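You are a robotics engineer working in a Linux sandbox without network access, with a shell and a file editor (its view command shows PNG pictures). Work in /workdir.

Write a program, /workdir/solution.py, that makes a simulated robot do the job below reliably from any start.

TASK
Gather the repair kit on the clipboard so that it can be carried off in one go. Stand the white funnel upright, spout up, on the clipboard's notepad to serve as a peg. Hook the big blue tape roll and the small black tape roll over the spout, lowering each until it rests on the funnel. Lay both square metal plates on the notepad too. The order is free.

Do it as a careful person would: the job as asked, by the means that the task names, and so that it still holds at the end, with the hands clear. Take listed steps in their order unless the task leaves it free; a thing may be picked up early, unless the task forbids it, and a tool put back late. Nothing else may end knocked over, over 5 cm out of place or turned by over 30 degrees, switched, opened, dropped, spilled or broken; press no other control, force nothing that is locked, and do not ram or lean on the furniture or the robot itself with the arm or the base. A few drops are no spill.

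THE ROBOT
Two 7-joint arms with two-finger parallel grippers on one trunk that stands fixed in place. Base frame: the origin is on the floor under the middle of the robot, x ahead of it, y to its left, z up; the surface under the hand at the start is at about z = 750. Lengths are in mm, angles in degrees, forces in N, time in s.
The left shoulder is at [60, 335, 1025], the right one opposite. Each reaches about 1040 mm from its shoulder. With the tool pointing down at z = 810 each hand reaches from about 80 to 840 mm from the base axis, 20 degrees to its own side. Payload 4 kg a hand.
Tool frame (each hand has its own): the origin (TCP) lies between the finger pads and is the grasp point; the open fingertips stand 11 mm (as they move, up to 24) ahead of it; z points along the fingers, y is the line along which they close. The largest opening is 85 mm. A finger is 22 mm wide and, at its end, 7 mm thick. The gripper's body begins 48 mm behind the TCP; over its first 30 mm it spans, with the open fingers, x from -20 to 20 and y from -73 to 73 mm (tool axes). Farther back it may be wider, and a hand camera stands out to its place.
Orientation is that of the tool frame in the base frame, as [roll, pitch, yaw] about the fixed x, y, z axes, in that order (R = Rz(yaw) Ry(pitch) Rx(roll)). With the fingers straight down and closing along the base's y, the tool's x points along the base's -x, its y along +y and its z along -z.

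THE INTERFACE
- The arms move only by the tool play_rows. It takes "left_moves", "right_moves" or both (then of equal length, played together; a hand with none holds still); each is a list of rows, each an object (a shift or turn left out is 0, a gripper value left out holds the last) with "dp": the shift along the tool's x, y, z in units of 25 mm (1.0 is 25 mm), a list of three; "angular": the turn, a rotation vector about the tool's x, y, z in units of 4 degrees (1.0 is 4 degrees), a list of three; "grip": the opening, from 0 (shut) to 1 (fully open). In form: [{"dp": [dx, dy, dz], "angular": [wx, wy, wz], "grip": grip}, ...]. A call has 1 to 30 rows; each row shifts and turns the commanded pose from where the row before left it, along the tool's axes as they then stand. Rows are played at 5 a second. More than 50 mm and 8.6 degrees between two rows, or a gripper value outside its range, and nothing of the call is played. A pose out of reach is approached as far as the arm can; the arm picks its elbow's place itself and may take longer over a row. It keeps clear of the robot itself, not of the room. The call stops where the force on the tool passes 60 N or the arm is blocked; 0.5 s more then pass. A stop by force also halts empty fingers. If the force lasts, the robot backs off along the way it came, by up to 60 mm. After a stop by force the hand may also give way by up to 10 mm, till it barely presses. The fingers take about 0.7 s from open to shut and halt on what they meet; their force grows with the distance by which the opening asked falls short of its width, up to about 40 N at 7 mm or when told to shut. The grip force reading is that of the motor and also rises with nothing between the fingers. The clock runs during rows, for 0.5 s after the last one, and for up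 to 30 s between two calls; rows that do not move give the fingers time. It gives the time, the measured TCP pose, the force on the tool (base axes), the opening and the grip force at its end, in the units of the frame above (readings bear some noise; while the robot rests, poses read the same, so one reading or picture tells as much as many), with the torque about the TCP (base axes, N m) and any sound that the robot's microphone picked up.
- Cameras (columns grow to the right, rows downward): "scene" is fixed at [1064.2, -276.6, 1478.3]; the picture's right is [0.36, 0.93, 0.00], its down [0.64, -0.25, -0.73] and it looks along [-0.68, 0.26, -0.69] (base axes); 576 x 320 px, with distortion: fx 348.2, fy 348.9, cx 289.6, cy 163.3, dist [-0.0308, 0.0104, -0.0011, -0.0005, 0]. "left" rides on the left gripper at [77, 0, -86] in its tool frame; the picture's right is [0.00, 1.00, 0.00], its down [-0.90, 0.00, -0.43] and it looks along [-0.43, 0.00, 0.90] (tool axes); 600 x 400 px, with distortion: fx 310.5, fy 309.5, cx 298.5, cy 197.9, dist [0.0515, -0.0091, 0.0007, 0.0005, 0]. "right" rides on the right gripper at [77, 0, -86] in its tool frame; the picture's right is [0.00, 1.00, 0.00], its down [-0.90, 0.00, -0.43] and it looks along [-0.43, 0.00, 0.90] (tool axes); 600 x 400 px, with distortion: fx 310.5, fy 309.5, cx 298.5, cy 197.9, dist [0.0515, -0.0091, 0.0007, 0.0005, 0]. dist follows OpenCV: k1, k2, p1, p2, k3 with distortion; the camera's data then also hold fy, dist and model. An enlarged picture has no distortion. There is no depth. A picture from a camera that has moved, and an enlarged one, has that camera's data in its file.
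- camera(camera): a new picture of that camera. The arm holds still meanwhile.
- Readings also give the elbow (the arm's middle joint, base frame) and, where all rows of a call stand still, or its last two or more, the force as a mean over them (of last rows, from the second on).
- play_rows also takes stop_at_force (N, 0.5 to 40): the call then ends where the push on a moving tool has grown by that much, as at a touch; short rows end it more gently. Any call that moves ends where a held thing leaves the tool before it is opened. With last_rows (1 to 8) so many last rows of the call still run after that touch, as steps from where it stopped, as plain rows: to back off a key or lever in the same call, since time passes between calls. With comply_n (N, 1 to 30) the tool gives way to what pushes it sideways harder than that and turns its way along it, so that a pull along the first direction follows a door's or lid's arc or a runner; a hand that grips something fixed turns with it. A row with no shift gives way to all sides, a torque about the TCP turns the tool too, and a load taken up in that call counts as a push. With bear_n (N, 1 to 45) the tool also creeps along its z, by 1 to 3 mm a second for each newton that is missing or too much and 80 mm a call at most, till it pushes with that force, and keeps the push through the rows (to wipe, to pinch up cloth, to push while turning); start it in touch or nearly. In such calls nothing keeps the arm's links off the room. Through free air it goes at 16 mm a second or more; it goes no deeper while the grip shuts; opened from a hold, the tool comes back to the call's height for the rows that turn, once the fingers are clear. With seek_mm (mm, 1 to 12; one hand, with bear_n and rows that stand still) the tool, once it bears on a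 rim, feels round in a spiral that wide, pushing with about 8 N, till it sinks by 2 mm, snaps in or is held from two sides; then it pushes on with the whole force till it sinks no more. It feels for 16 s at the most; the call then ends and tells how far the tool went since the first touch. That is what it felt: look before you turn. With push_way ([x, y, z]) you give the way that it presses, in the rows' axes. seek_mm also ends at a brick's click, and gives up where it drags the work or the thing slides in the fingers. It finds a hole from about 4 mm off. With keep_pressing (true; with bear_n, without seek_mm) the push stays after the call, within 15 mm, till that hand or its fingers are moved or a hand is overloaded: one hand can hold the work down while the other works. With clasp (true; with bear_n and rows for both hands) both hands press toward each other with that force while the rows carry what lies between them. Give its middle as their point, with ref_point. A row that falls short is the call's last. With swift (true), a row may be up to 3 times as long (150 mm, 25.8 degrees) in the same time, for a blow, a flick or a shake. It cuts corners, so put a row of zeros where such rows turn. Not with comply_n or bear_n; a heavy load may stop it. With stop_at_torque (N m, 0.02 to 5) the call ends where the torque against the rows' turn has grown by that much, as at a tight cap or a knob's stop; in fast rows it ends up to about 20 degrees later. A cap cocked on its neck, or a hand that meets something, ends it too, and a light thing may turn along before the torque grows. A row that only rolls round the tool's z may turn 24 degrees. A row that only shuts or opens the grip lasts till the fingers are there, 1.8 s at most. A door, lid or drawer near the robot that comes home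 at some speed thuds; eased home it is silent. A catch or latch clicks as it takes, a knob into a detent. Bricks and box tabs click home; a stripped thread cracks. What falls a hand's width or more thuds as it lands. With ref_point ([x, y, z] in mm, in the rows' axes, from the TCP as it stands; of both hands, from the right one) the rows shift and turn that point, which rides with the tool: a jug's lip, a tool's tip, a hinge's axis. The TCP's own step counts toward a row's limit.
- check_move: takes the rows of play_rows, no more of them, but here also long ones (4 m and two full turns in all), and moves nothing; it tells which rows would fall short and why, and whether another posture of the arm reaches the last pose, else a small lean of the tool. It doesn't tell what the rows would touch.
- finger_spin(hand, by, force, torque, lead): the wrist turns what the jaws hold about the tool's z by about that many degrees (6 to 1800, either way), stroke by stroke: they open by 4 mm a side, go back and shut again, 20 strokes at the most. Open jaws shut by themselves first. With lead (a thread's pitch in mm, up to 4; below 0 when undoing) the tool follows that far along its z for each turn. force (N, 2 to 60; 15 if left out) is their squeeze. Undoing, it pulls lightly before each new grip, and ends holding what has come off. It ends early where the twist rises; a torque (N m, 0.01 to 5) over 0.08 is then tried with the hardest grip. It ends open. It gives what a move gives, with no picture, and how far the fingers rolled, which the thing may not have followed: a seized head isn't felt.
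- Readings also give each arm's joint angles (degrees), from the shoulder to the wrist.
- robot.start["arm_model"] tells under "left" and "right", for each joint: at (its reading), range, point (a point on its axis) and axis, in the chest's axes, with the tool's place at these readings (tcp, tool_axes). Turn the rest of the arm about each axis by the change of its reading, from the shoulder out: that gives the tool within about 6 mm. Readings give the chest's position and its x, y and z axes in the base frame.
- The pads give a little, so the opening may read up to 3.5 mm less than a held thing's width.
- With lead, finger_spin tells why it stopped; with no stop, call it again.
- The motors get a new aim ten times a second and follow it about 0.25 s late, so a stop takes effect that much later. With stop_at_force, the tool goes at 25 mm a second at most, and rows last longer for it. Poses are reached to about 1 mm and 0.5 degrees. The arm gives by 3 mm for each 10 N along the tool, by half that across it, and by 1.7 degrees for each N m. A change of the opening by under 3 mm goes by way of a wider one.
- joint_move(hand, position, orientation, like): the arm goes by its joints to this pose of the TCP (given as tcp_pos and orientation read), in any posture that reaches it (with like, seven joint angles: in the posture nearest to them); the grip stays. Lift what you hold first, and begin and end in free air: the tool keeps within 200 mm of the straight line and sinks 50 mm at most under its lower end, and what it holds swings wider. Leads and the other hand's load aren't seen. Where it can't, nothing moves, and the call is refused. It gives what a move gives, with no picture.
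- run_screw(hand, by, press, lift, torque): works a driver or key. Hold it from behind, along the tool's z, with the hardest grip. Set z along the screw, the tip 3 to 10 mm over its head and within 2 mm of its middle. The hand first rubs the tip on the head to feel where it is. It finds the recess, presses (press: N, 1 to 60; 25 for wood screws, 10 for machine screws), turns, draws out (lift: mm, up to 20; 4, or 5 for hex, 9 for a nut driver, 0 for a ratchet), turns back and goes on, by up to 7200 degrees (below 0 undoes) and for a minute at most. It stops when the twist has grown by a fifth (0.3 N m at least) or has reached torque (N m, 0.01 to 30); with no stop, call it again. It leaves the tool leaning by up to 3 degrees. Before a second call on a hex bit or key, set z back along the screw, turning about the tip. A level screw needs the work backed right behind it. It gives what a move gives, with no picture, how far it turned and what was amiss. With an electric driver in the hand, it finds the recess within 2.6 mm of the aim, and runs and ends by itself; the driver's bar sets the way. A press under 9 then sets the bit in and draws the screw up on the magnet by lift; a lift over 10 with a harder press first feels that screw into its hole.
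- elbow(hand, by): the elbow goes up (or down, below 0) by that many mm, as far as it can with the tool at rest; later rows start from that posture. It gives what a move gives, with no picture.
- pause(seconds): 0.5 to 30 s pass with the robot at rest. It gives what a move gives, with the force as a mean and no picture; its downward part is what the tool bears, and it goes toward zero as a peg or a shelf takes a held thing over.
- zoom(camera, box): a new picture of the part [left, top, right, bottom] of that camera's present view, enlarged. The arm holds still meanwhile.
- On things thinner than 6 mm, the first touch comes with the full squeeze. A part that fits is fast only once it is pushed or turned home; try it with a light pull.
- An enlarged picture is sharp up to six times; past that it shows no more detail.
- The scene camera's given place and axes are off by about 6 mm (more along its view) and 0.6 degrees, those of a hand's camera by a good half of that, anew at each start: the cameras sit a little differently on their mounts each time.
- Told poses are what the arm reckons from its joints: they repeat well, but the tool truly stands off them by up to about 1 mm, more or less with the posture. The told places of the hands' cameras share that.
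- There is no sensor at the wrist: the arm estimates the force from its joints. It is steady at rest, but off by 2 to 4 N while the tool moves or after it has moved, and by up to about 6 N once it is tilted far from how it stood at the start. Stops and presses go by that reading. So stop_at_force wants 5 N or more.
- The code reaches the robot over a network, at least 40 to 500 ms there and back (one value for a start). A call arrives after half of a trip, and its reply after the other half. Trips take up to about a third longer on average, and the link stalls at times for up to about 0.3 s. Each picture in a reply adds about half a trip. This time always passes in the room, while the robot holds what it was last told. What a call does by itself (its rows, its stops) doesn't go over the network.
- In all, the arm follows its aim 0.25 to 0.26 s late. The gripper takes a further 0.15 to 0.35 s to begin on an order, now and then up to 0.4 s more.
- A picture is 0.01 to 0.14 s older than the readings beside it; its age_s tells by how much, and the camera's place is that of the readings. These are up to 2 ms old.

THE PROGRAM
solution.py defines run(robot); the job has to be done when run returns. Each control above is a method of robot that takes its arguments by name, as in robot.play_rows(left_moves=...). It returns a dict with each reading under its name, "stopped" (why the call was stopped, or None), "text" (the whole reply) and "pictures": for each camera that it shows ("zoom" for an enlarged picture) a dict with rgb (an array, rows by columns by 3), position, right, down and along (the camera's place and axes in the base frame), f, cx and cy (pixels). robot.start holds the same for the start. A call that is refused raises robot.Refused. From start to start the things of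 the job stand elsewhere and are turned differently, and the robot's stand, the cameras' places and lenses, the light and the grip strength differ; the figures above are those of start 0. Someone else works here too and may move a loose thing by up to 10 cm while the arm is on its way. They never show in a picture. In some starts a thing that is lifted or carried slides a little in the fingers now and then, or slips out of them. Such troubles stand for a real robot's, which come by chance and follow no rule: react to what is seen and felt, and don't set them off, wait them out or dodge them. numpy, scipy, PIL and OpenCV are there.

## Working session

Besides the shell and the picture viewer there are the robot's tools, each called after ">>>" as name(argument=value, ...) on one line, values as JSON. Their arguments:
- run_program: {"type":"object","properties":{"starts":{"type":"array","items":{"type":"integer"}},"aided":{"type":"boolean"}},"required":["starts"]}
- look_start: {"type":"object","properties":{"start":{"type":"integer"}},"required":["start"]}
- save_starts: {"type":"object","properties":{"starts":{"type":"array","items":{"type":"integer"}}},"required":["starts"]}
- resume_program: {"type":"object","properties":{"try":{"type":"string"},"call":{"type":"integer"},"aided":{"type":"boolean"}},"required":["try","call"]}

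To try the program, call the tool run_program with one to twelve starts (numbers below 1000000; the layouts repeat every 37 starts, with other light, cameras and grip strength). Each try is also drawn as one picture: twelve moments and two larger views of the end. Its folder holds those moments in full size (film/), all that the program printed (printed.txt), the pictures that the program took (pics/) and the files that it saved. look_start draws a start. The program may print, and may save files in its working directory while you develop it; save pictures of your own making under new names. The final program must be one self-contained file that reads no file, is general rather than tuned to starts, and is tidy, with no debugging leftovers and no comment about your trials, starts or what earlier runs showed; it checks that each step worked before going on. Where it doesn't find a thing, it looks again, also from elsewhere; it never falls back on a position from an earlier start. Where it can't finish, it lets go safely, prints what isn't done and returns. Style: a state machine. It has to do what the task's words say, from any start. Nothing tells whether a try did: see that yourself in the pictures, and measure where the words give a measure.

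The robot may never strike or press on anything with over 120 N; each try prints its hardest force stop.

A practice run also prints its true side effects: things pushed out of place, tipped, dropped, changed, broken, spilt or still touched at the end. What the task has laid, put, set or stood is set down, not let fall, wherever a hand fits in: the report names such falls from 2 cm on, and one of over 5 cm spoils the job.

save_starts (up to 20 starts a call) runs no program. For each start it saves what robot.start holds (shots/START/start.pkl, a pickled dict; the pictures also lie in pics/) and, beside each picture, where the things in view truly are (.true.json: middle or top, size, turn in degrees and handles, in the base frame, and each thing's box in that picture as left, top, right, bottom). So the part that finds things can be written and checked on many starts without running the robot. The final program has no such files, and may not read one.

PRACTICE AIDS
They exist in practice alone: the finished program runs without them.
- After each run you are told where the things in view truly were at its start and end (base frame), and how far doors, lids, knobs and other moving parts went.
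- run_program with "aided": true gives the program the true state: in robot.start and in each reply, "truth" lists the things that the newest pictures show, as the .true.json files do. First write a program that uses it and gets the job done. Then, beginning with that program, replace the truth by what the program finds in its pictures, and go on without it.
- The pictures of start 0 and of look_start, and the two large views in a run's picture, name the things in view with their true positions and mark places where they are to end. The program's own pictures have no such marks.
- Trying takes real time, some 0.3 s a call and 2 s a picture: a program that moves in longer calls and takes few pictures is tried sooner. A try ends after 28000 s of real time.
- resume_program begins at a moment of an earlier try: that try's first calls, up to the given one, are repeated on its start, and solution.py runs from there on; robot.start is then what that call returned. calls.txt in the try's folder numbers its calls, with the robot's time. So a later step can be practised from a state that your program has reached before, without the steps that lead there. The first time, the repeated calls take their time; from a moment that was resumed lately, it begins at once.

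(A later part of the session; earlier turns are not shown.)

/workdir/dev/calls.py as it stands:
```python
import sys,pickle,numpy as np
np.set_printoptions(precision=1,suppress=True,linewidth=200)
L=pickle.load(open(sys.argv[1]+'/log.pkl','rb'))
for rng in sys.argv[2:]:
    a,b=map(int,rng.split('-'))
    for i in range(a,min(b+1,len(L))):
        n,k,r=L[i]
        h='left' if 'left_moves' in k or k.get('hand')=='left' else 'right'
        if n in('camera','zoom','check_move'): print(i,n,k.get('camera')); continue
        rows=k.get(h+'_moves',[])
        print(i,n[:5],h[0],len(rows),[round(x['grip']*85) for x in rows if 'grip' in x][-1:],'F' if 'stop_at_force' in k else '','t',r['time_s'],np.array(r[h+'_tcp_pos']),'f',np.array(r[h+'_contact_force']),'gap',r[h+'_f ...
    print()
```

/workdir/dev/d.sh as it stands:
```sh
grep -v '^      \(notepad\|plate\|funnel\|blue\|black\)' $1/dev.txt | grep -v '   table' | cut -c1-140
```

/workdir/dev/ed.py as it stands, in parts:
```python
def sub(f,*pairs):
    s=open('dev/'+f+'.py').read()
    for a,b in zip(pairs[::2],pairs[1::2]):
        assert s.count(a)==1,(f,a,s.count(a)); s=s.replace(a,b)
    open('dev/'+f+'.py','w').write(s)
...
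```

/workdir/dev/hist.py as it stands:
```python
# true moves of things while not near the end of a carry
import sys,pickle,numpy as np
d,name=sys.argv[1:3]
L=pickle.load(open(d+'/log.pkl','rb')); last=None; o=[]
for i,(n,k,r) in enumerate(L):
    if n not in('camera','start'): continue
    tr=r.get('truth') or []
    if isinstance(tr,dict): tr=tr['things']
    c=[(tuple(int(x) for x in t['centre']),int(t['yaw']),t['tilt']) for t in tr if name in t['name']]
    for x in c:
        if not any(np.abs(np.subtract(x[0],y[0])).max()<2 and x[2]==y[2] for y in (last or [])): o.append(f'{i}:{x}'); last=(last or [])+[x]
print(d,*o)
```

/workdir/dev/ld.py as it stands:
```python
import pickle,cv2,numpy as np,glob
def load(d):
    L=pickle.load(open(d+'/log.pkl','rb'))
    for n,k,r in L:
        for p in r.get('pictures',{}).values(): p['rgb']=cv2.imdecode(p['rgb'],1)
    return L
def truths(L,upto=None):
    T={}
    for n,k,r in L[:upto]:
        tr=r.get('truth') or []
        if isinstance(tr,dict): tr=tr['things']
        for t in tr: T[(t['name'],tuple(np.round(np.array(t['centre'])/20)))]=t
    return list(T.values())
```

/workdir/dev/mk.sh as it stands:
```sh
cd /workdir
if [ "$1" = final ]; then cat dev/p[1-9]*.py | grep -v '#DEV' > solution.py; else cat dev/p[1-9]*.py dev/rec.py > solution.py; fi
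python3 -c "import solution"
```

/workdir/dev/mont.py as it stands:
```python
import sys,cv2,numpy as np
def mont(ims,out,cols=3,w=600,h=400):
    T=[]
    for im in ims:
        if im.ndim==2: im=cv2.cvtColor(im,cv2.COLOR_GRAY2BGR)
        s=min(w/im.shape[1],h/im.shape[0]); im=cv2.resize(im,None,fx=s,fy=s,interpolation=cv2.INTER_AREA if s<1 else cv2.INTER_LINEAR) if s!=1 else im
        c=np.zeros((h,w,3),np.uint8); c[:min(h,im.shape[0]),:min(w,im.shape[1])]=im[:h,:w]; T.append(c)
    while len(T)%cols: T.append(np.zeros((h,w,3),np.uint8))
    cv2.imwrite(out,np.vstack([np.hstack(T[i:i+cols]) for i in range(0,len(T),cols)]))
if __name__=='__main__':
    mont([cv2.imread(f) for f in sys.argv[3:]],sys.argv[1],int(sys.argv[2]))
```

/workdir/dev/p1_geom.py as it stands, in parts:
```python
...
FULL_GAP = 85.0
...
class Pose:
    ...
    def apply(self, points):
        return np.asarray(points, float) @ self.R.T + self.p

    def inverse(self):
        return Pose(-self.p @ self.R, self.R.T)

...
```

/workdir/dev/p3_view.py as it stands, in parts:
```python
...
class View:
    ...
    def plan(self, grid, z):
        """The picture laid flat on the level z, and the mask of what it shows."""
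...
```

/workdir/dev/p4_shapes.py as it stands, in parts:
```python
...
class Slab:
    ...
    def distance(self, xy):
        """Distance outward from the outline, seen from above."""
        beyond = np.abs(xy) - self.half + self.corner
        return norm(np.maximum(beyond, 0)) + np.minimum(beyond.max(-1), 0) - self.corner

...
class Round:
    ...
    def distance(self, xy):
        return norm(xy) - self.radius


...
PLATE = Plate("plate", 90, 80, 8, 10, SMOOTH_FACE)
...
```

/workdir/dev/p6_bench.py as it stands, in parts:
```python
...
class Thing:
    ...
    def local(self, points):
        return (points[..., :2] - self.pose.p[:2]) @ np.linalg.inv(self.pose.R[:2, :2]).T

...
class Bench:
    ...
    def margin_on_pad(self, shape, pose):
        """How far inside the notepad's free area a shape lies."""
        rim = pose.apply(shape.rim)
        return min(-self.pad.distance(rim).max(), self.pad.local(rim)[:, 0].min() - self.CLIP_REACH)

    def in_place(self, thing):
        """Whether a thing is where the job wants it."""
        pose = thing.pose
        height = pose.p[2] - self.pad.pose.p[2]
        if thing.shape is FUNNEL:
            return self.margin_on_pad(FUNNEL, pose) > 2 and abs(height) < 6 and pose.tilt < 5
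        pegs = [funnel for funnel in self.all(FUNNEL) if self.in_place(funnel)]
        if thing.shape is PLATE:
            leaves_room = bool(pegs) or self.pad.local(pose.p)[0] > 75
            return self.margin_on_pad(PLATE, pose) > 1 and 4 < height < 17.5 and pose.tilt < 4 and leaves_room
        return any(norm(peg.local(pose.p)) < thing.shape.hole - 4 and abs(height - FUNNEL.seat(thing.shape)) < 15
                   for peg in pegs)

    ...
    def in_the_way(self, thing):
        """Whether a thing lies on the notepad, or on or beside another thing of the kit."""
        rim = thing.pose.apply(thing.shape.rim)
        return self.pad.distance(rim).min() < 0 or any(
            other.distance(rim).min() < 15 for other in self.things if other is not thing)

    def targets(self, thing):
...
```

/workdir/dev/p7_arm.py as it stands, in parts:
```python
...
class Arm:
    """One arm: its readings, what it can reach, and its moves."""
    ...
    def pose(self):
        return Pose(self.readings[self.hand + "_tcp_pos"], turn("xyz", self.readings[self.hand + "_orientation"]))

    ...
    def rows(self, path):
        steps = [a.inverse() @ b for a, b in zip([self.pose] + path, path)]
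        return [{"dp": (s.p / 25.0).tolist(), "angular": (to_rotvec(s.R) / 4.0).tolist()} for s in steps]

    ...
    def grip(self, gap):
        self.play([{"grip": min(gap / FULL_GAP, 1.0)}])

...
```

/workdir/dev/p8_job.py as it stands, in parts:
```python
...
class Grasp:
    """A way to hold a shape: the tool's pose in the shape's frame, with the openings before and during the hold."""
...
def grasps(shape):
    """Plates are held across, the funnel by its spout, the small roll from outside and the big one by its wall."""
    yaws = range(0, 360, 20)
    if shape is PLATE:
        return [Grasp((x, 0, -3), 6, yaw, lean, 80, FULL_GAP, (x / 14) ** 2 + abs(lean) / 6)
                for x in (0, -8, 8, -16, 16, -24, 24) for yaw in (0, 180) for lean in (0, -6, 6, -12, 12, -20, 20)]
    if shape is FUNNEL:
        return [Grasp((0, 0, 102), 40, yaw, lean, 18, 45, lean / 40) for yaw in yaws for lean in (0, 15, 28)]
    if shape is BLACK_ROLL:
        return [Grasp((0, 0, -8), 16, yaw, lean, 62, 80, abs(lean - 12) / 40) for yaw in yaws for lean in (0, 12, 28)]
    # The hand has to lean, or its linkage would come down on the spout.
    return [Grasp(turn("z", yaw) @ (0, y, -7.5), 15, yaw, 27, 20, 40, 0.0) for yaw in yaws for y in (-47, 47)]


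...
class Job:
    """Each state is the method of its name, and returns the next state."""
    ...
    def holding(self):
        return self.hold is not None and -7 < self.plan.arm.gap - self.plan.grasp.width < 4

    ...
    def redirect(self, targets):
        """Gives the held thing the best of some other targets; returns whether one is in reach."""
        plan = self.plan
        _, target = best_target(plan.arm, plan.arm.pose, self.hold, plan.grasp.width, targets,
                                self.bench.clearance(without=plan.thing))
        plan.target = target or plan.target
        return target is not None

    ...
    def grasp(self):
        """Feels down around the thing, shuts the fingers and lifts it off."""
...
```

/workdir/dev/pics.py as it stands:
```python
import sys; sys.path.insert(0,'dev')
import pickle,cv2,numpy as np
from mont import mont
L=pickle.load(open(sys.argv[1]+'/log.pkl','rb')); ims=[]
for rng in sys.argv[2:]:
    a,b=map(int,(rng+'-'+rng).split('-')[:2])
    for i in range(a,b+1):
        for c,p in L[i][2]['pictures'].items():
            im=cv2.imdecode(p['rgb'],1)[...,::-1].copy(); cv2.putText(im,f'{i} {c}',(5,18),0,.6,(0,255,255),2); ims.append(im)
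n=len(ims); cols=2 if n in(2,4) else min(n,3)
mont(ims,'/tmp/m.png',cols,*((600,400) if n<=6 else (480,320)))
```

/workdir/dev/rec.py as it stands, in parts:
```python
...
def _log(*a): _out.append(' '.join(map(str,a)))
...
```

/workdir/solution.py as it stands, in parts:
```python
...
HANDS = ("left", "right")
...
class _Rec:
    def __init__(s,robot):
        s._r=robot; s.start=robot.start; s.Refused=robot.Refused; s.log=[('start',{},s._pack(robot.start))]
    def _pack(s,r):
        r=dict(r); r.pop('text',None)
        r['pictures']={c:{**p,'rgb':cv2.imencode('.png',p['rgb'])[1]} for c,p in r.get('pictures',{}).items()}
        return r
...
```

View /workdir/runs/009_start18/film.png

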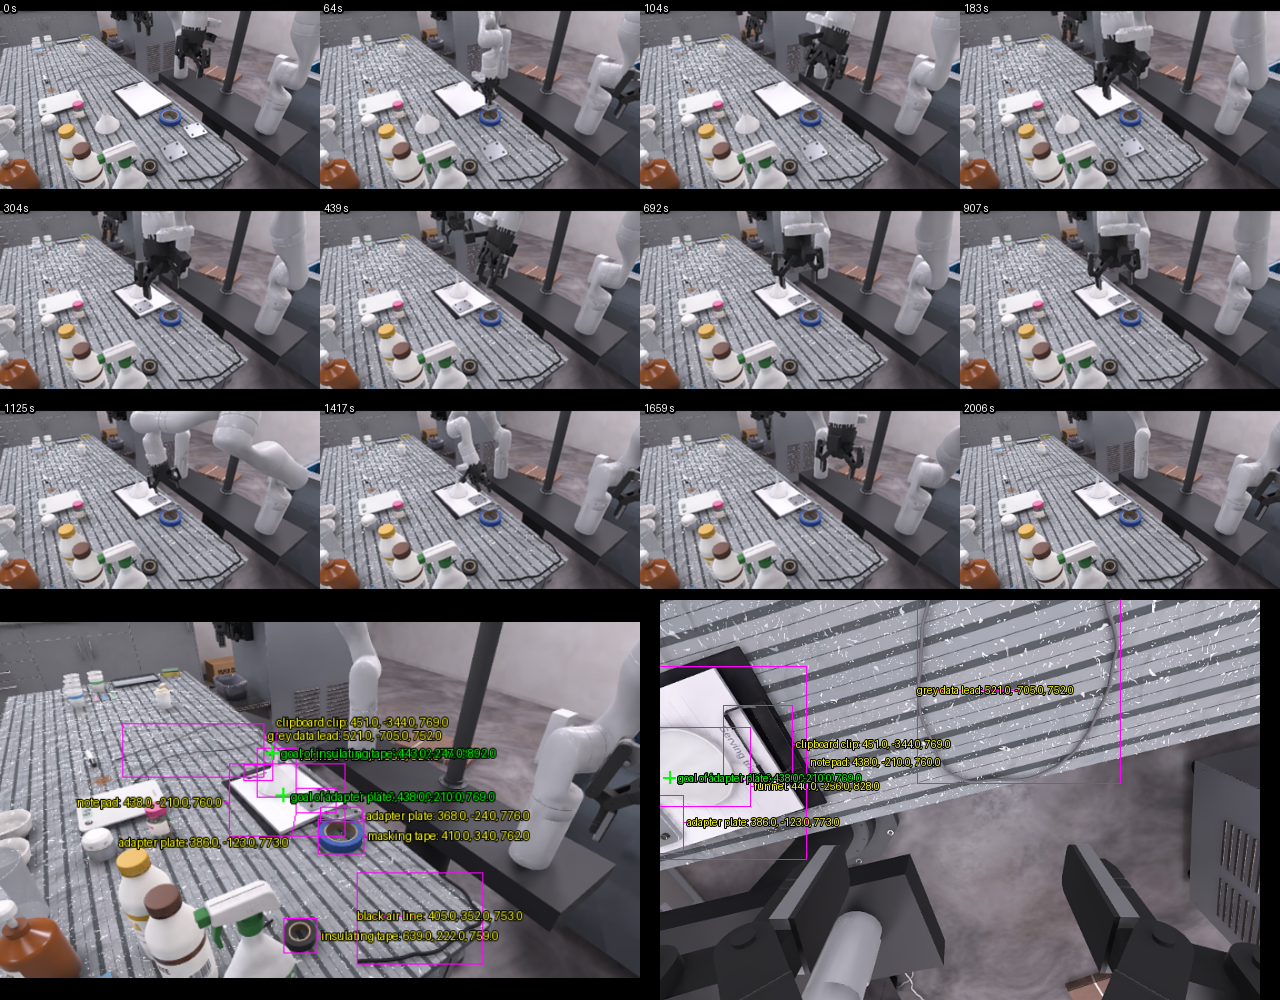

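```bash
cd /workdir && python3 dev/calls.py runs/009_start18 30-36 62-68 148-157 177-187; python3 dev/pics.py runs/009_start18 148-187
```

```text
30 play_ r 4 []  t 60.9 [361.9 163.7 778.5] f [ 0.4 -0.1 -1.8] gap 80.1 38.0 
31 camera right
32 play_ r 16 []  t 64.4 [377.8 -34.1 814.2] f [-0.1  0.   0.9] gap 15.1 2.2 row 12 (right hand): the held thing left the tool; the comm
33 play_ r 19 [] F t 66.4 [377.3 -32.9 803.1] f [-0.6 -0.6  2.5] gap 0.0 31.5 row 6 (right hand): the force on the tool changed by as muc
34 play_ r 1 [12]  t 67.9 [377.6 -33.2 804.9] f [-0.1 -0.9  4.5] gap 12.0 0.0 
35 play_ r 6 []  t 69.8 [378.2 -33.1 928.8] f [-0.6  0.   0. ] gap 12.0 0.0 
36 play_ r 24 []  t 75.5 [ 424.2 -312.1 1089.7] f [1.2 1.2 1.2] gap 12.0 0.1 

62 play_ l 2 []  t 135.4 [516.4 208.4 779.7] f [ 0.1 -0.7 -0.9] gap 85.1 0.0 
63 play_ l 8 [] F t 137.7 [516.6 208.2 760.5] f [-0.6 -0.4  5.7] gap 85.1 0.4 
64 play_ l 2 []  t 138.8 [516.6 208.2 760.5] f [ 0.3 -0.9  2. ] gap 85.1 0.2 
65 play_ l 1 [0]  t 140.2 [517.5 208.  763. ] f [ 0.4 -1.2  5.6] gap 80.1 38.2 
66 play_ l 4 []  t 142.6 [518.4 209.  781.9] f [0.  0.2 2.6] gap 0.0 29.0 row 4 (left hand): the held thing left the tool; the comman
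67 play_ l 6 []  t 143.8 [521.5 207.6 806.4] f [ 0.4 -1.2 -0.3] gap 0.0 27.7 row 3 (left hand): the held thing left the tool; the comman
68 play_ l 23 []  t 149.3 [ 442.8  225.  1087.4] f [ 1.3 -0.7 -2.1] gap 0.0 28.0 

148 play_ r 15 []  t 323.2 [ 419.1 -634.  1110.4] f [1.4 0.7 1. ] gap 84.8 0.1 
149 play_ l 19 []  t 327.9 [374.2 -47.4 872.1] f [ 0.3  0.3 -2. ] gap 85.1 0.0 
150 camera left
151 play_ l 4 []  t 329.8 [365.6 -38.5 812. ] f [-0.3  1.  -1.8] gap 85.1 0.0 
152 camera left
153 play_ l 2 []  t 331.7 [364.8 -31.4 797.1] f [ 0.4  0.7 -1.8] gap 85.1 0.0 
154 play_ l 8 [] F t 333.6 [367.2 -29.9 791.8] f [0.4 0.9 0.6] gap 85.7 0.0 row 6 (left hand): the force on the tool changed by as much
155 play_ l 2 []  t 334.8 [366.1 -29.5 793.6] f [-0.1  0.1 -1.3] gap 85.1 0.1 
156 play_ l 2 []  t 335.9 [366.  -31.9 796.7] f [ 0.7  0.1 -2.1] gap 85.1 0.0 
157 play_ l 29 []  t 342.6 [ 420.3  201.  1089.8] f [-0.1 -1.4 -0.7] gap 85.1 0.0 

177 play_ r 14 []  t 394.3 [ 419.3 -634.7 1109.7] f [-0.2  1.3  1.5] gap 84.8 0.2 
178 play_ l 30 []  t 401.2 [409.   20.6 923.8] f [ 0.9  0.2 -2.4] gap 85.1 0.1 
179 play_ l 12 []  t 404.3 [352.6 -44.4 868.5] f [ 0.1 -0.2 -0.7] gap 85.1 0.1 
180 camera left
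181 play_ l 4 []  t 406.1 [355.9 -36.  807.5] f [ 0.8  0.1 -0.7] gap 85.1 0.1 
182 camera left
183 play_ l 2 []  t 407.6 [358.2 -31.4 795.4] f [ 0.1 -0.3 -0.2] gap 85.1 0.0 
184 play_ l 8 [] F t 409.2 [358.6 -31.  794.5] f [ 0.3 -0.4  1.1] gap 85.1 0.3 row 4 (left hand): the force on the tool changed by as much
185 play_ l 2 []  t 410.3 [358.4 -31.1 796. ] f [ 0.2 -0.5 -1.3] gap 85.1 0.2 
186 play_ l 2 []  t 411.4 [358.2 -31.1 794.9] f [ 0.  -0.4 -1. ] gap 85.1 0.0 
187 play_ l 15 []  t 415.4 [ 447.6  190.1 1091.3] f [-0.1 -1.5 -2. ] gap 85.1 0.0 
```

View /tmp/m.png

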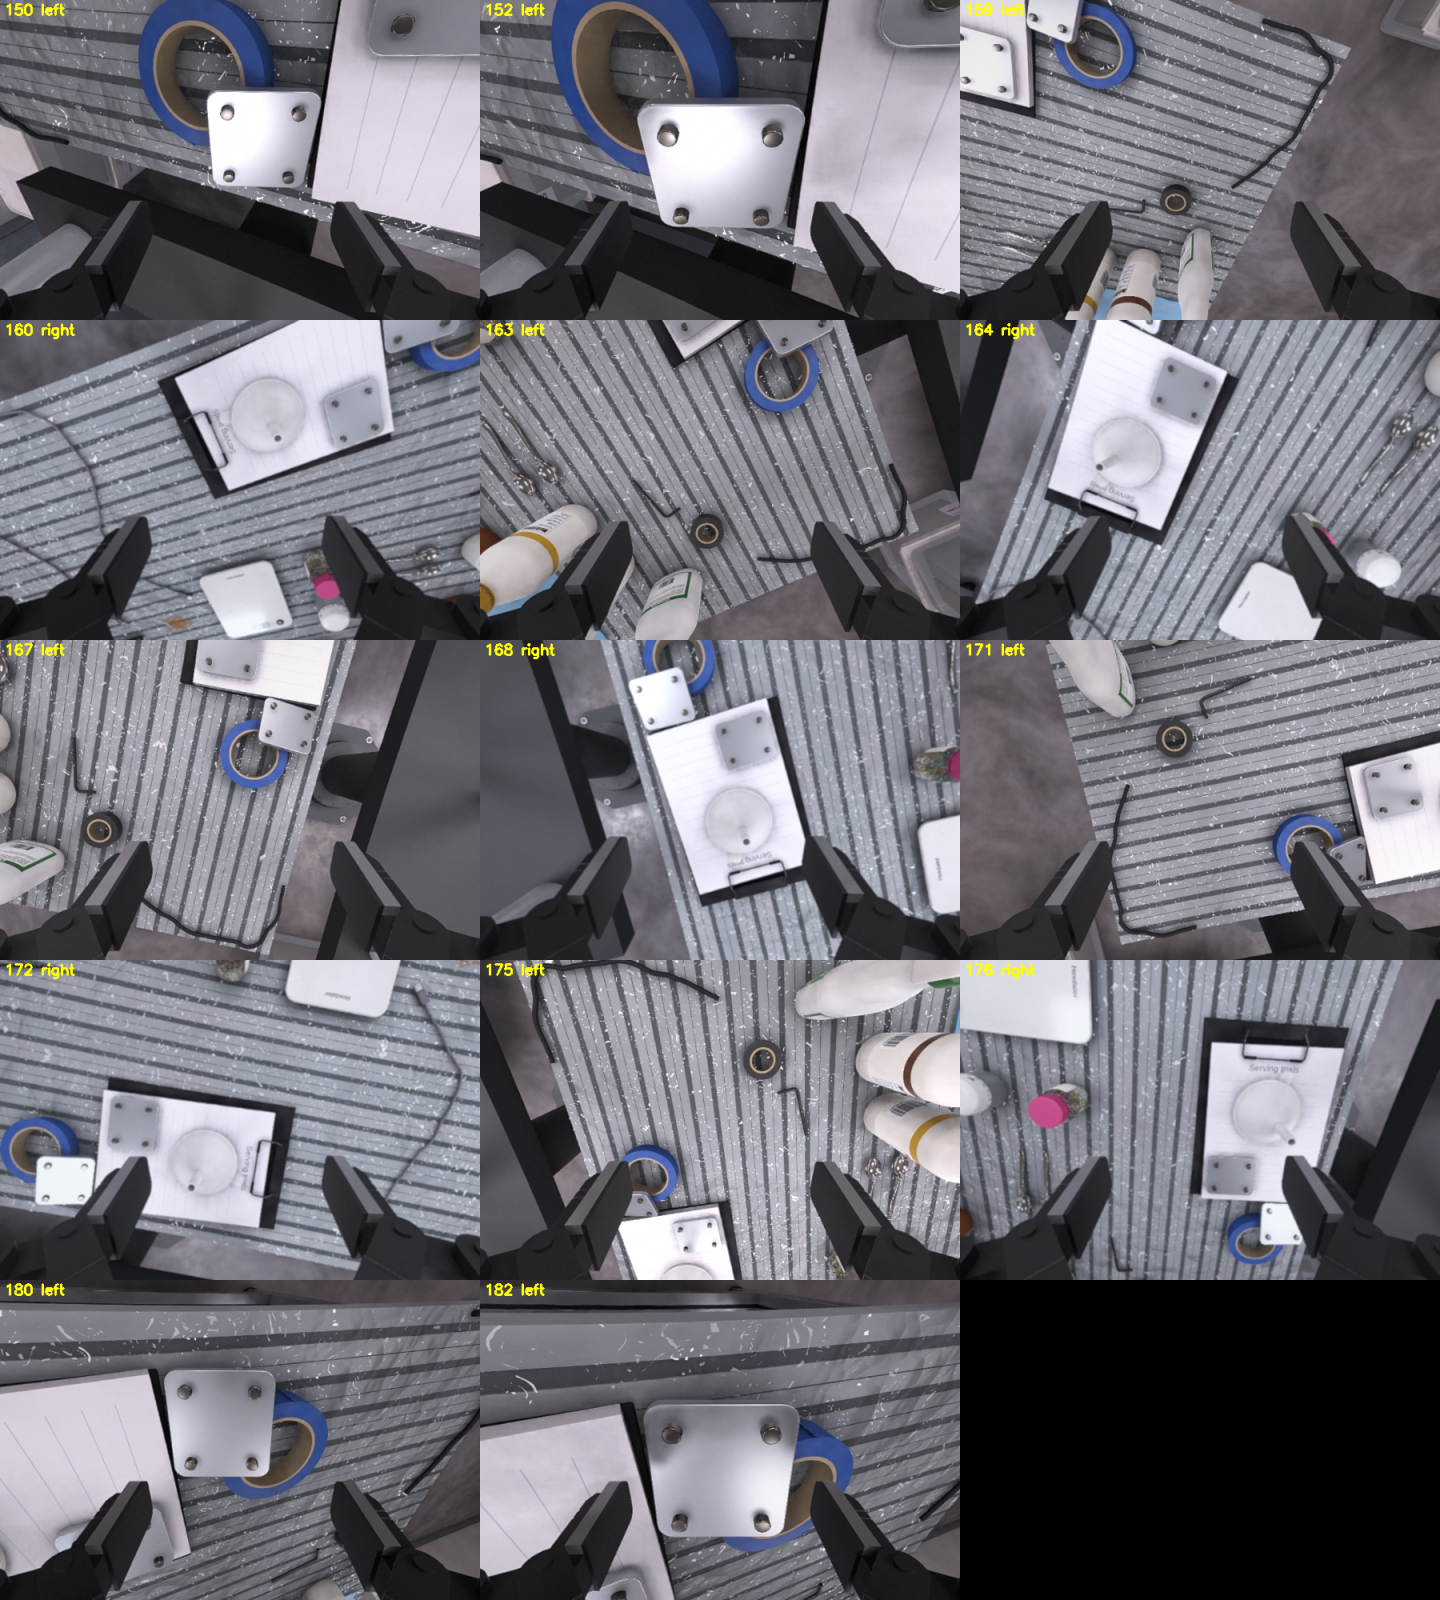

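```bash
cd /workdir && cat dev/off.py dev/ed.py; cat > /tmp/a.py <<'E'
import sys; sys.path[:0]=['/workdir','/workdir/dev']
from off import *
import pickle,cv2,numpy as np
ims=[]
for d,cs in (('runs/009_start18',[152,182,25,61]),('runs/009_start13',[25]),('runs/009_start16',[25])):
    log=pickle.load(open(d+'/log.pkl','rb'))
    for c in cs:
        while log[c][0]!='camera': c+=1
        p=list(log[c][2]['pictures'].values())[0]
        im=cv2.imdecode(p['rgb'],1)[...,::-1]
        ims.append(cv2.resize(im[60:330,150:450],None,fx=2,fy=2,interpolation=cv2.INTER_CUBIC))
cv2.imwrite('/tmp/m.png',np.vstack([np.hstack(ims[:3]),np.hstack(ims[3:])]))
E
python3 /tmp/a.py
```

```text
import sys,time; sys.path.insert(0,'dev'); sys.path.insert(0,'.')
from ld import *; from mont import mont
import solution as S
from solution import *
from builtins import print
np.set_printoptions(precision=2,suppress=True,linewidth=170)
class Run:
    def __init__(s,d):
        if not d.startswith('runs'): d=glob.glob('runs/'+d)[0]
        s.L=pickle.load(open(d+'/log.pkl','rb')); s.rd=[]; rd={}; s.cams={}; s.d=d
        for n,k,r in s.L: rd={**rd,**r}; s.rd.append(rd)
        s.idx=[i for i,(n,k,r) in enumerate(s.L) if n in('camera','zoom') and k['camera'] in HANDS]
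        e=[i for i,(n,k,r) in enumerate(s.L) if 'dev' in r]; s.n=len([i for i in s.idx if i<=e[0]]) if e else 8
        s.first=[s.view(0,h) for h in HANDS]+[s.view(i) for i in s.idx[:s.n]]
        calibrate(s.first)
    def tool(s,i,h): return Pose(s.rd[i][h+'_tcp_pos'],turn('xyz',s.rd[i][h+'_orientation']))
    def view(s,i,h=None):
        n,k,r=s.L[i]; h=h or k['camera']; p=dict(r['pictures']['zoom' if n=='zoom' else h]); p['rgb']=cv2.imdecode(p['rgb'],1)
        T=s.tool(i,h)
        if h not in s.cams: s.cams[h]=Camera(p,T)
        v=View(p,s.cams[h],T,s.rd[i][h+'_finger_gap']); v.hand=h; v.idx=i; return v
    def views(s,a,b): return [s.view(i) for i in s.idx if a<=i<=b]
    def survey(s,end): return [s.view(i) for i in [i for i in s.idx if i<=end][-s.n:]]
    def truth(s,*ii):
        T={}
        for i in ii:
            tr=s.L[i][2].get('truth') or []
            if isinstance(tr,dict): tr=tr['things']
            for t in tr: T[(t['name'],tuple(np.round(np.array(t['centre'])/8)))]=t
        return list(T.values())
NM={'plate':'adapter plate','funnel':'funnel','notepad':'notepad','blue tape roll':'masking tape','black tape roll':'insulating tape'}
def tposes(shape,T):
    out=[]
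    for t in T:
        if t['name']!=NM[shape.name]: continue
        c=np.array(t['centre'],float)
        if shape is FUNNEL: c=c-10*turn('z',t['yaw'])[:,0]; c[2]-=62.2
        elif shape is PLATE: c[2]+= 7 if t['tilt']>90 else 1
        else: c[2]+=shape.height/2
        p=Pose(c,turn('z',t['yaw'])); p.t=t['tilt']; out.append(p)
    return out
def terr(shape,pose,T):
    P=tposes(shape,T)
    if not P: return np.full(6,np.nan)
    p=min(P,key=lambda p:norm(p.p-pose.p))
    return np.r_[pose.p-p.p,(heading(pose.R[:,0])-heading(p.R[:,0])+90)%180-90 if isinstance(shape,Slab) else 0,pose.tilt,p.t].round(1)
def crop(v,things,size=320,mm=None,gain=128):
    sh,p=things[0]; c=v.project(p.p); r=(mm or sh.radius*1.4)*v.focal/max((p.p-v.pose.p)@v.pose.axis,50); k=size/2/r
    M=np.array([[k,0,size/2-k*c[0]],[0,k,size/2-k*c[1]]])
    im=cv2.warpAffine((v.rgb*gain).clip(0,255).astype(np.uint8)[...,::-1],M,(size,size),flags=cv2.INTER_CUBIC)
    for j,(sh,p) in enumerate(things):
        for u in v.project(p.apply(sh.edges(p.inverse().apply(v.pose.p))[:,:3])): cv2.circle(im,tuple(((M@np.r_[u,1])*8).clip(-1e5,1e5).astype(int)),6,[(0,0,255),(0,200,0),(255,0,0)][j%3],-1,shift=3)
    cv2.putText(im,str(v.idx),(3,14),0,.45,(0,255,255),1)
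    return im
def sub(f,*pairs):
    s=open('dev/'+f+'.py').read()
    for a,b in zip(pairs[::2],pairs[1::2]):
        assert s.count(a)==1,(f,a,s.count(a)); s=s.replace(a,b)
    open('dev/'+f+'.py','w').write(s)
def cut(f,a,b,new):
    s=open('dev/'+f+'.py').read(); i=s.index(a); j=s.index(b,i) if b else len(s)
    open('dev/'+f+'.py','w').write(s[:i]+new+s[j:])
```

View /tmp/m.png

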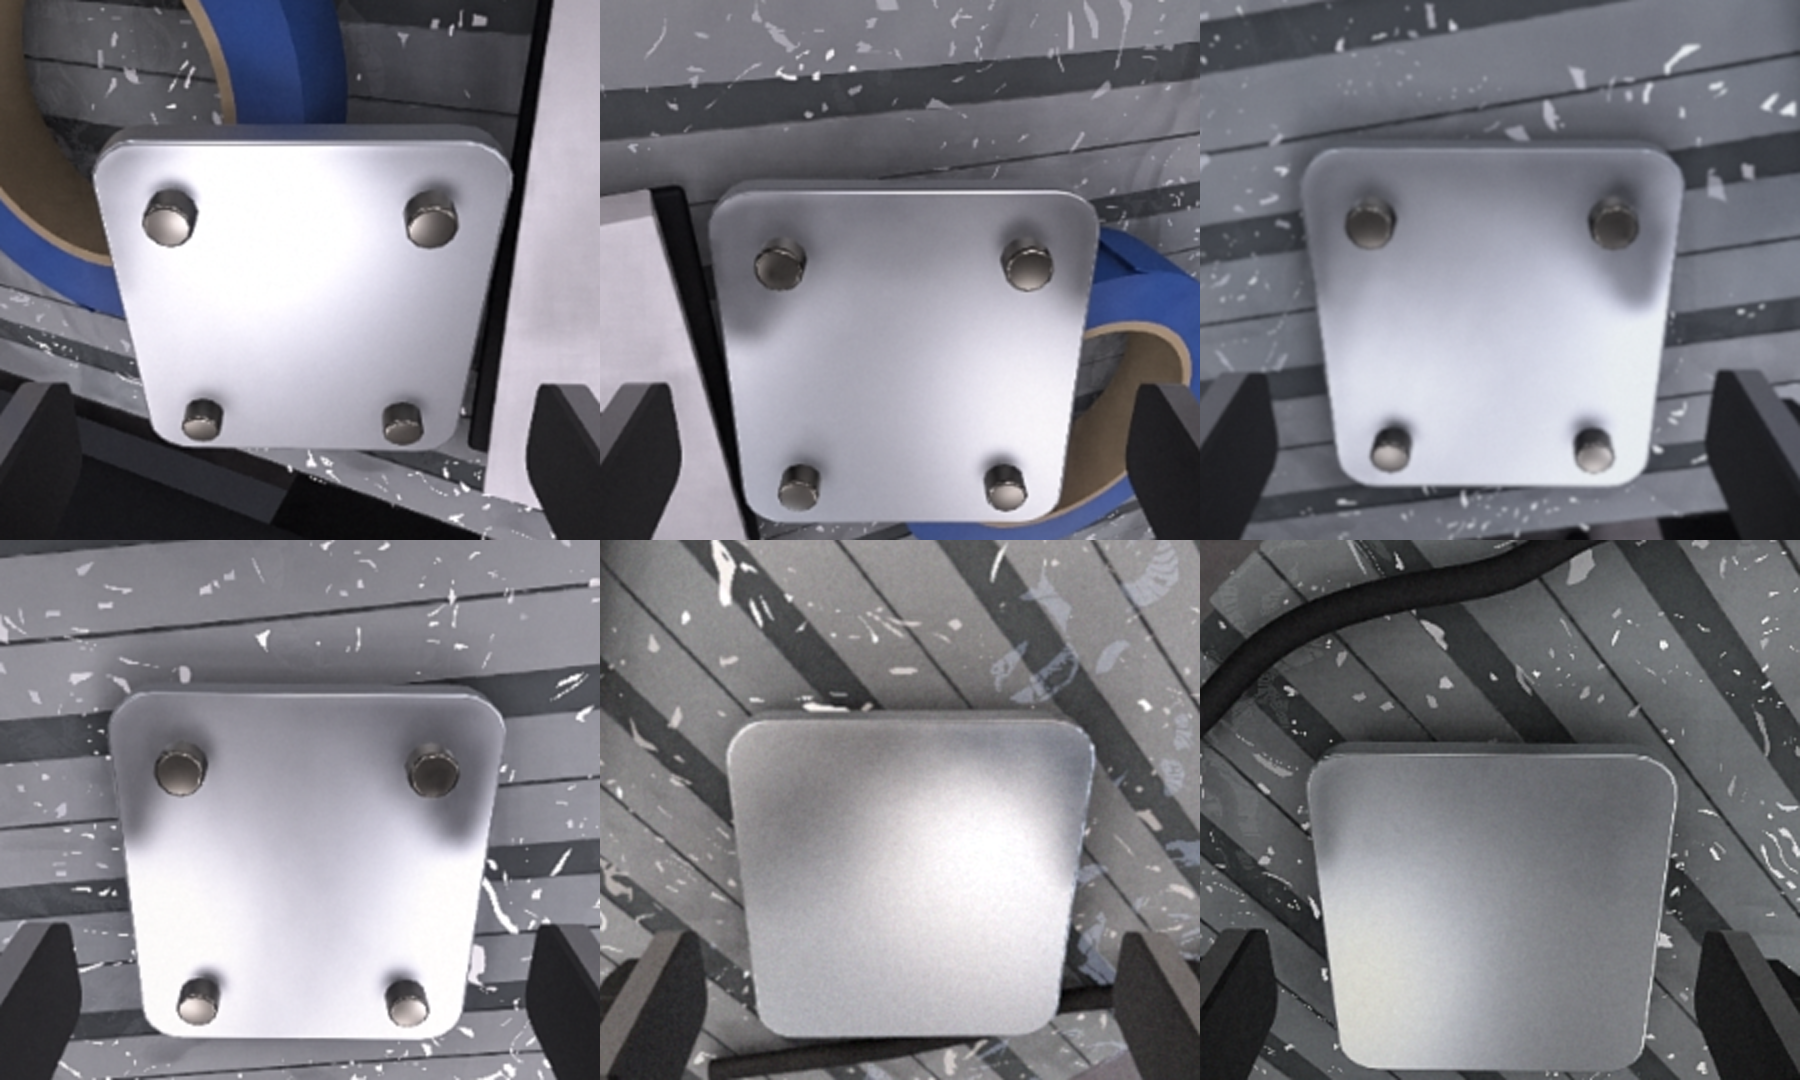

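```bash
cd /workdir && cat > /tmp/e.py <<'E'
import sys; sys.path.insert(0,'dev')
from ed import *
sub('p8_job',
'''        return [Grasp((x, 0, -3), 6, yaw, lean, 80, FULL_GAP, (x / 14) ** 2 + abs(lean) / 6)
                for x in (0, -8, 8, -16, 16, -24, 24) for yaw in (0, 180) for lean in (0, -6, 6, -12, 12, -20, 20)]
''','''        across = [Grasp((x, 0, -3), 6, yaw, lean, 80, FULL_GAP, (x / 14) ** 2 + abs(lean) / 6)
                  for x in (0, -8, 8, -16, 16, -24, 24) for yaw in (0, 180) for lean in (0, -6, 6, -12, 12, -20, 20)]
        # Two studs serve where the edges leave no room for a finger.
        return across + [Grasp((side * x, side * y, 3.5), 5, yaw + back, 0, width, width + 8, 4.0)
                         for x, y, yaw, width in ((30, 0, 0, 60), (0, 25, 90, 70)) for side in (1, -1) for back in (0, 180)]
''',
'''        plan = self.plan
        if self.holding() and not plan.put_aside:
''','''        plan = self.plan
        if self.hold is not None:
            plan.arm.grip(0)
        if self.holding() and not plan.put_aside:
''')
sub('p6_bench',
'''            leaves_room = bool(pegs) or self.pad.local(pose.p)[0] > 75
            return self.margin_on_pad(PLATE, pose) > 1 and 4 < height < 17.5 and pose.tilt < 4 and leaves_room
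''','''            flat = 4 < height < 17.5 and pose.tilt < 8 and self.room_beside(thing) > -2
            leaves_room = bool(pegs) or self.pad.local(pose.p)[0] > 75
            return self.margin_on_pad(PLATE, pose) > 1 and flat and leaves_room
''',
'''    def in_place(self, thing):
''','''    def room_beside(self, thing):
        """The distance, seen from above, to the nearest other thing of the kit."""
        rim = thing.pose.apply(thing.shape.rim)
        return min((other.distance(rim).min() for other in self.things if other is not thing), default=np.inf)

    def in_place(self, thing):
''',
'''        rim = thing.pose.apply(thing.shape.rim)
        return self.pad.distance(rim).min() < 0 or any(
            other.distance(rim).min() < 15 for other in self.things if other is not thing)
''','''        return self.pad.distance(thing.pose.apply(thing.shape.rim)).min() < 0 or self.room_beside(thing) < 15
''')
E
python3 /tmp/e.py && sh dev/mk.sh && sed -n 120,132p runs/009_start18/calls.txt
```

```text
120 255.1 s camera
121 256.4 s play_rows
122 258.7 s play_rows
123 260.1 s play_rows
124 262.4 s play_rows
125 263.5 s play_rows
126 265.2 s play_rows
127 265.4 s camera
128 272.4 s play_rows
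129 278.4 s play_rows
130 278.7 s camera
131 279.0 s camera
132 282.2 s play_rows
```

>>> resume_program(try="009_start18", call=39, aided=true)

```text
start 18: the program crashed; ended at 84 s after 0 calls; force stops 0; side effects: adapter plate was let fall 2 cm into its place; picture: runs/010_start18/film.png
truly, at the start (base frame, mm): funnel middle [690.0, -99.0, 812.0], turned -102.0 degrees; notepad middle [438.0, -210.0, 760.0], turned 94.0 degrees; masking tape middle [410.0, 31.0, 762.0], turned -97.0 degrees; insulating tape middle [639.0, 222.0, 759.0], turned 26.0 degrees; adapter plate middle [362.0, 164.0, 757.0], turned 171.0 degrees; adapter plate middle [517.0, 208.0, 757.0], turned 174.0 degrees; black air line middle [405.0, 352.0, 753.0]; clipboard middle [447.0, -225.0, 756.0], turned 92.0 degrees; clipboard clip middle [451.0, -344.0, 769.0], turned to -0.4 degrees (shut 0.0, open 45.0); spray bottle trigger middle [787.0, 300.0, 975.0], turned to -0.0 degrees (shut 0.0, open 20.0); spray bottle middle [750.0, 300.0, 885.0], turned -180.0 degrees; lid middle [830.0, 200.0, 958.0], turned 90.0 degrees; hex key middle [690.0, 120.0, 752.0], turned 100.0 degrees; lid middle [850.0, 100.0, 958.0], turned 90.0 degrees
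truly, at the end (base frame, mm): funnel middle [690.0, -99.0, 812.0], turned -102.0 degrees; notepad middle [438.0, -210.0, 760.0], turned 94.0 degrees; masking tape middle [410.0, 34.0, 762.0], turned -97.0 degrees; insulating tape middle [639.0, 222.0, 759.0], turned 26.0 degrees; adapter plate middle [368.0, -23.0, 776.0], turned 178.0 degrees; adapter plate middle [517.0, 208.0, 757.0], turned 174.0 degrees; clipboard clip middle [451.0, -345.0, 769.0], turned to -0.4 degrees (shut 0.0, open 45.0); clipboard middle [447.0, -225.0, 756.0], turned 92.0 degrees; black air line middle [405.0, 352.0, 753.0]; spray bottle trigger middle [787.0, 300.0, 975.0], turned to -0.0 degrees (shut 0.0, open 20.0); spray bottle middle [750.0, 300.0, 885.0], turned -180.0 degrees; lid middle [830.0, 200.0, 958.0], turned 90.0 degrees; hex key middle [690.0, 120.0, 752.0], turned 100.0 degrees; lid middle [780.0, -230.0, 829.0], turned 90.0 degrees
truly, parts that move: clipboard clip turns from 0 (shut) to 45 (open) degrees: -0.4 at the start, -0.4 to -0.4 on the way, -0.4 at the end; spray bottle trigger turns from 0 (shut) to 20 (open) degrees: -0 at the start, -0 to -0 on the way, -0 at the end; dial turns from 0 (shut) to 355 (open) degrees: 0 at the start, 0 to 0 on the way, 0 at the end
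Traceback (most recent call last):
  File "solution.py", line 1425, in run
    try: _run(r)
         ~~~~^^^
  File "solution.py", line 1380, in run
    Job(robot).run()
    ~~~^^^^^^^
  File "solution.py", line 1127, in __init__
    self.arms = [Arm(robot, hand, self.readings) for hand in HANDS]
                 ~~~^^^^^^^^^^^^^^^^^^^^^^^^^^^^
  File "solution.py", line 887, in __init__
    self.camera = Camera(robot.start["pictures"][hand], self.pose)
                         ~~~~~~~~~~~~~~~~~~~~~~~^^^^^^
KeyError: 'right'
```

```bash
cd /workdir && python3 - <<'E'
import sys; sys.path.insert(0,'dev')
from ed import *
sub('rec',
'''s._r=robot; s.start=robot.start; s.Refused=robot.Refused; s.log=[('start',{},s._pack(robot.start))]''',
'''s._r=robot; s.start=robot.start; s.Refused=robot.Refused
        if robot.start['time_s']>0:
            s.start=dict(robot.play_rows(left_moves=[{'grip':1.0}],right_moves=[{'grip':1.0}])); s.start['pictures']={h:robot.camera(camera=h)['pictures'][h] for h in HANDS}
        s.log=[('start',{},s._pack(s.start))]''')
E
sh dev/mk.sh; grep -n "studs serve" solution.py
```

```text
1022:        # Two studs serve where the edges leave no room for a finger.
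```

>>> resume_program(try="009_start18", call=39, aided=true)

```text
start 18: the program ran to its end; ended at 374 s after 149 calls; force stops 0; side effects: none; picture: runs/011_start18/film.png
truly, at the start (base frame, mm): funnel middle [690.0, -99.0, 812.0], turned -102.0 degrees; notepad middle [438.0, -210.0, 760.0], turned 94.0 degrees; masking tape middle [410.0, 31.0, 762.0], turned -97.0 degrees; insulating tape middle [639.0, 222.0, 759.0], turned 26.0 degrees; adapter plate middle [362.0, 164.0, 757.0], turned 171.0 degrees; adapter plate middle [517.0, 208.0, 757.0], turned 174.0 degrees; black air line middle [405.0, 352.0, 753.0]; clipboard middle [447.0, -225.0, 756.0], turned 92.0 degrees; clipboard clip middle [451.0, -344.0, 769.0], turned to -0.4 degrees (shut 0.0, open 45.0); spray bottle trigger middle [787.0, 300.0, 975.0], turned to -0.0 degrees (shut 0.0, open 20.0); spray bottle middle [750.0, 300.0, 885.0], turned -180.0 degrees; lid middle [830.0, 200.0, 958.0], turned 90.0 degrees; hex key middle [690.0, 120.0, 752.0], turned 100.0 degrees; lid middle [850.0, 100.0, 958.0], turned 90.0 degrees
truly, at the end (base frame, mm): funnel middle [438.0, -257.0, 828.0], turned -108.0 degrees; notepad middle [438.0, -210.0, 760.0], turned 94.0 degrees; masking tape middle [442.0, -247.0, 812.0], turned -100.0 degrees; insulating tape middle [442.0, -247.0, 837.0], turned 27.0 degrees; adapter plate middle [385.0, -122.0, 773.0], turned -176.0 degrees; adapter plate middle [484.0, -115.0, 773.0], turned -177.0 degrees; grey data lead middle [521.0, -705.0, 752.0]; black air line middle [405.0, 352.0, 753.0]; clipboard clip middle [451.0, -345.0, 769.0], turned to -0.4 degrees (shut 0.0, open 45.0)
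truly, parts that move: clipboard clip turns from 0 (shut) to 45 (open) degrees: -0.4 at the start, -0.4 to -0.4 on the way, -0.4 at the end; spray bottle trigger turns from 0 (shut) to 20 (open) degrees: -0 at the start, -0 to -0 on the way, -0 at the end; dial turns from 0 (shut) to 355 (open) degrees: 0 at the start, 0 to 0 on the way, 0 at the end; syrup pump slides from 0 (shut) to 13 (open) mm: -0 at the start, -0 to -0 on the way, -0 at the end
The repair kit is gathered on the clipboard.
```

```bash
cd /workdir && sh dev/d.sh runs/011_start18 | head -60; python3 dev/hist.py runs/011_start18 'adapter plate'; python3 dev/calls.py runs/011_start18 44-58
```

```text
> survey call 1 t 84.6
   * plate [517.  207.9 758.4] tilt 0.0 False
   * plate [368.5 -23.3 776.7] tilt 22.6 False
   * blue tape roll [410.7  34.1 775.4] tilt 0.0 False
   * black tape roll [639.1 222.2 769.4] tilt 0.0 False
   * funnel [692.6 -88.8 750.4] tilt 0.0 False
> choose call 21 t 113.5
   plan plate left cost 0.1 [0.  0.  7.2] yaw 174 [-0. -0.  0.] -> [ 482.9 -115.4  774.4] yaw -176 cpu 0.2
> approach call 21 t 113.5
      track plate 0 0.97 [517.  207.9 758.3] tilt 0.0
      track plate 0 0.89 [516.6 208.  758.3] tilt 0.1
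> grasp call 26 t 137.6
   gap 80.4 [11.6, 42.4, -5.0, 100.9, 5.6, 36.8, -12.7] [-0.  -0.   2.7  0.   0.1  0.1]
> carry call 31 t 145.8
      held plate 0 0.93 [513.8 208.7 767.7] tilt 1.0
      held plate 0 0.96 [ 483.7 -115.9  791. ] tilt 1.5
> lower call 34 t 150.6
   lower True -1.7
   gap 80.4 [46.0, 56.3, -0.2, 66.4, -0.2, 57.3, -48.7] [ 1.2 -0.1  0.8 -0.2 -0.4  1. ]
> release call 36 t 154.6
> verify call 38 t 157.7
      track plate 0 0.51 [ 482.7 -115.5  774.4] tilt 0.0
> choose call 40 t 158.9
   plan plate left cost 4.1 [30.  0. 20.] yaw -180 [20.9  8.7  0. ] -> [ 383.1 -121.7  774.4] yaw -176 cpu 0.2
> approach call 40 t 158.9
      track plate 0 0.94 [367.7 -23.6 776.7] tilt 22.6
      track plate 0 0.96 [367.4 -23.  776.6] tilt 22.6
> grasp call 44 t 164.2
   gap 59.6 [63.6, 48.1, 9.0, 83.1, 13.6, 62.5, -63.8] [ 0.7 -0.   0.5  0.1 -0.  -0.1]
> carry call 50 t 173.9
      held plate 0 0.9 [365.7 -22.7 790.4] tilt 22.4
      held plate 0 0.93 [ 383.2 -122.1  789.2] tilt 0.3
> lower call 53 t 176.6
   lower True -2.8
   gap 59.6 [51.5, 50.3, -0.1, 77.0, 0.2, 52.5, -54.7] [ 2.9  0.1 -1.3 -0.   0.1  0.7]
> release call 55 t 180.7
> verify call 57 t 183.5
      track plate 0 0.4 [ 384.4 -121.2  774.4] tilt 0.0
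> choose call 60 t 186.0
   plan funnel right cost 0.4 [ -1.5   0.6 108. ] yaw 159 [ 0. 15.  0.] -> [ 441.  -247.3  766.4] yaw 154 cpu 0.2
> approach call 60 t 186.0
      track funnel 0 0.96 [692.3 -88.7 750.4] tilt 0.0
      track funnel 0 0.96 [691.9 -88.8 750.5] tilt 0.0
> grasp call 65 t 200.1
   gap 17.6 [14.2, 53.6, -27.2, 60.7, 37.2, 63.5, -65.3] [-1.2 -0.1 -0.1 -0.  -0.2  0. ]
> carry call 70 t 210.8
      held funnel 0 0.81 [692.1 -89.7 768.1] tilt 0.1
      held funnel 0 0.74 [ 440.4 -247.4  776.6] tilt 0.8
> lower call 73 t 215.1
   lower True -2.6
   gap 17.6 [-0.4, 21.7, -26.6, 122.3, 38.3, 34.4, -81.5] [ 0.8 -0.  -2.4  0.5 -0.7  0.2]
> release call 75 t 219.1
> verify call 77 t 223.1
      track funnel 0 0.77 [ 442.  -247.6  766.4] tilt 0.0
> choose call 80 t 226.0
   plan blue tape roll left cost 0.0 [47.9  1.2 11.3] yaw 80 [-0. 27.  0.] -> [ 442.  -247.6  823.9] yaw 80 cpu 0.1
> approach call 80 t 226.0
      track blue tape roll 0 0.97 [410.8  35.2 775.4] tilt 0.0
      track blue tape roll 0 0.97 [410.7  35.  775.3] tilt 0.0
> grasp call 85 t 238.0
runs/011_start18 0:((368, -23, 776), 178, 23) 0:((517, 208, 757), 174, 0) 31:((516, 208, 769), 174, 0) 33:((485, -115, 791), -177, 1) 39:((484, -115, 773), -177, 0) 50:((367, -23, 791), 178, 23) 52:((386, -122, 790), -177, 0) 59:((385, -122, 773), -176, 0)
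44 play_ l 1 [68]  t 165.9 [390.3 -40.1 824.8] f [ 1.7 -0.6 -1.4] gap 68.3 0.0 
45 play_ l 2 []  t 167.0 [391.7 -36.3 810.8] f [ 1.1  0.2 -0.3] gap 68.3 0.0 
46 play_ l 7 [] F t 169.4 [396.  -30.3 796.9] f [-0.4 -0.5  0.9] gap 68.3 0.0 row 7 (left hand): the force on the tool changed by as much
47 play_ l 2 []  t 170.5 [395.  -31.3 798.4] f [-0.3 -0.1 -0.6] gap 68.3 0.0 
48 play_ l 1 [0]  t 172.4 [394.8 -31.2 799.2] f [-0.3 -0.4  1.6] gap 59.6 38.5 
49 play_ l 4 []  t 173.9 [394.6 -31.3 814.4] f [ 0.5  0.2 -2.5] gap 59.6 38.8 
50 camera left
51 play_ l 7 []  t 176.6 [ 416.  -120.6  810.5] f [ 0.6 -1.5 -2.9] gap 59.6 38.3 
52 camera left
53 play_ l 2 []  t 178.1 [ 415.7 -118.8  811.1] f [ 0.9 -2.2 -3.5] gap 59.6 38.8 
54 play_ l 14 [] F t 180.7 [ 416.2 -120.4  792.9] f [ 1.1 -1.4 -0.4] gap 59.6 38.7 row 9 (left hand): the force on the tool changed by as much
55 play_ l 1 [74]  t 182.0 [ 415.7 -119.9  792.9] f [ 1.2 -1.8 -1.1] gap 74.8 0.0 
56 play_ l 4 []  t 183.5 [ 415.9 -119.8  813.2] f [ 1.  -1.1 -1.7] gap 74.8 0.1 
57 play_ l 2 []  t 184.7 [ 415.2 -119.8  828.8] f [ 0.5 -0.9 -1.3] gap 74.8 0.0 
58 play_ l 1 [85]  t 186.0 [ 415.3 -119.8  828.7] f [ 0.7 -1.1 -1.3] gap 85.1 0.0 
```

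```bash
cd /workdir && cat >> dev/rec.py <<'E'

# ---- dev: simulated drops
DROPS=0
_job=[None]; _st={'n':0,'rng':None}
_play=Arm.play; _travel=Arm.travel; _init=Job.__init__
def _i(s,robot):
    _init(s,robot); _job[0]=s; _st['rng']=np.random.default_rng(int(abs(sum(robot.start['left_tcp_pos']))*10))
Job.__init__=_i
def _t(s,goal,clearance,load=None):
    j=_job[0]
    if load is not None and _st['n']<DROPS and _st['rng'].random()<(0.35 if j.plan.thing.shape is PLATE else 0.55):
        _st['n']+=1; _st['armed']=True
    return _travel(s,goal,clearance,load)
def _p(s,rows,**o):
    if _st.pop('armed',False):
        k=int(_st['rng'].integers(1,len(rows))); j=_job[0]
        _play(s,rows[:k]); _play(s,[{'grip':min((j.plan.grasp.width+7)/85,1)}])
        _log('   DROP',j.plan.thing.shape.name,k,len(rows),(s.pose@j.hold.inverse()).p)
        _play(s,[{'grip':0}])
        if j.holding(): return _play(s,rows[k:])
        return 'sim drop of '+j.plan.thing.shape.name
    return _play(s,rows,**o)
Arm.travel=_t; Arm.play=_p
E
sed -i 's/^DROPS=.*/DROPS=5/' dev/rec.py; sh dev/mk.sh
```

```text
(no output)
```

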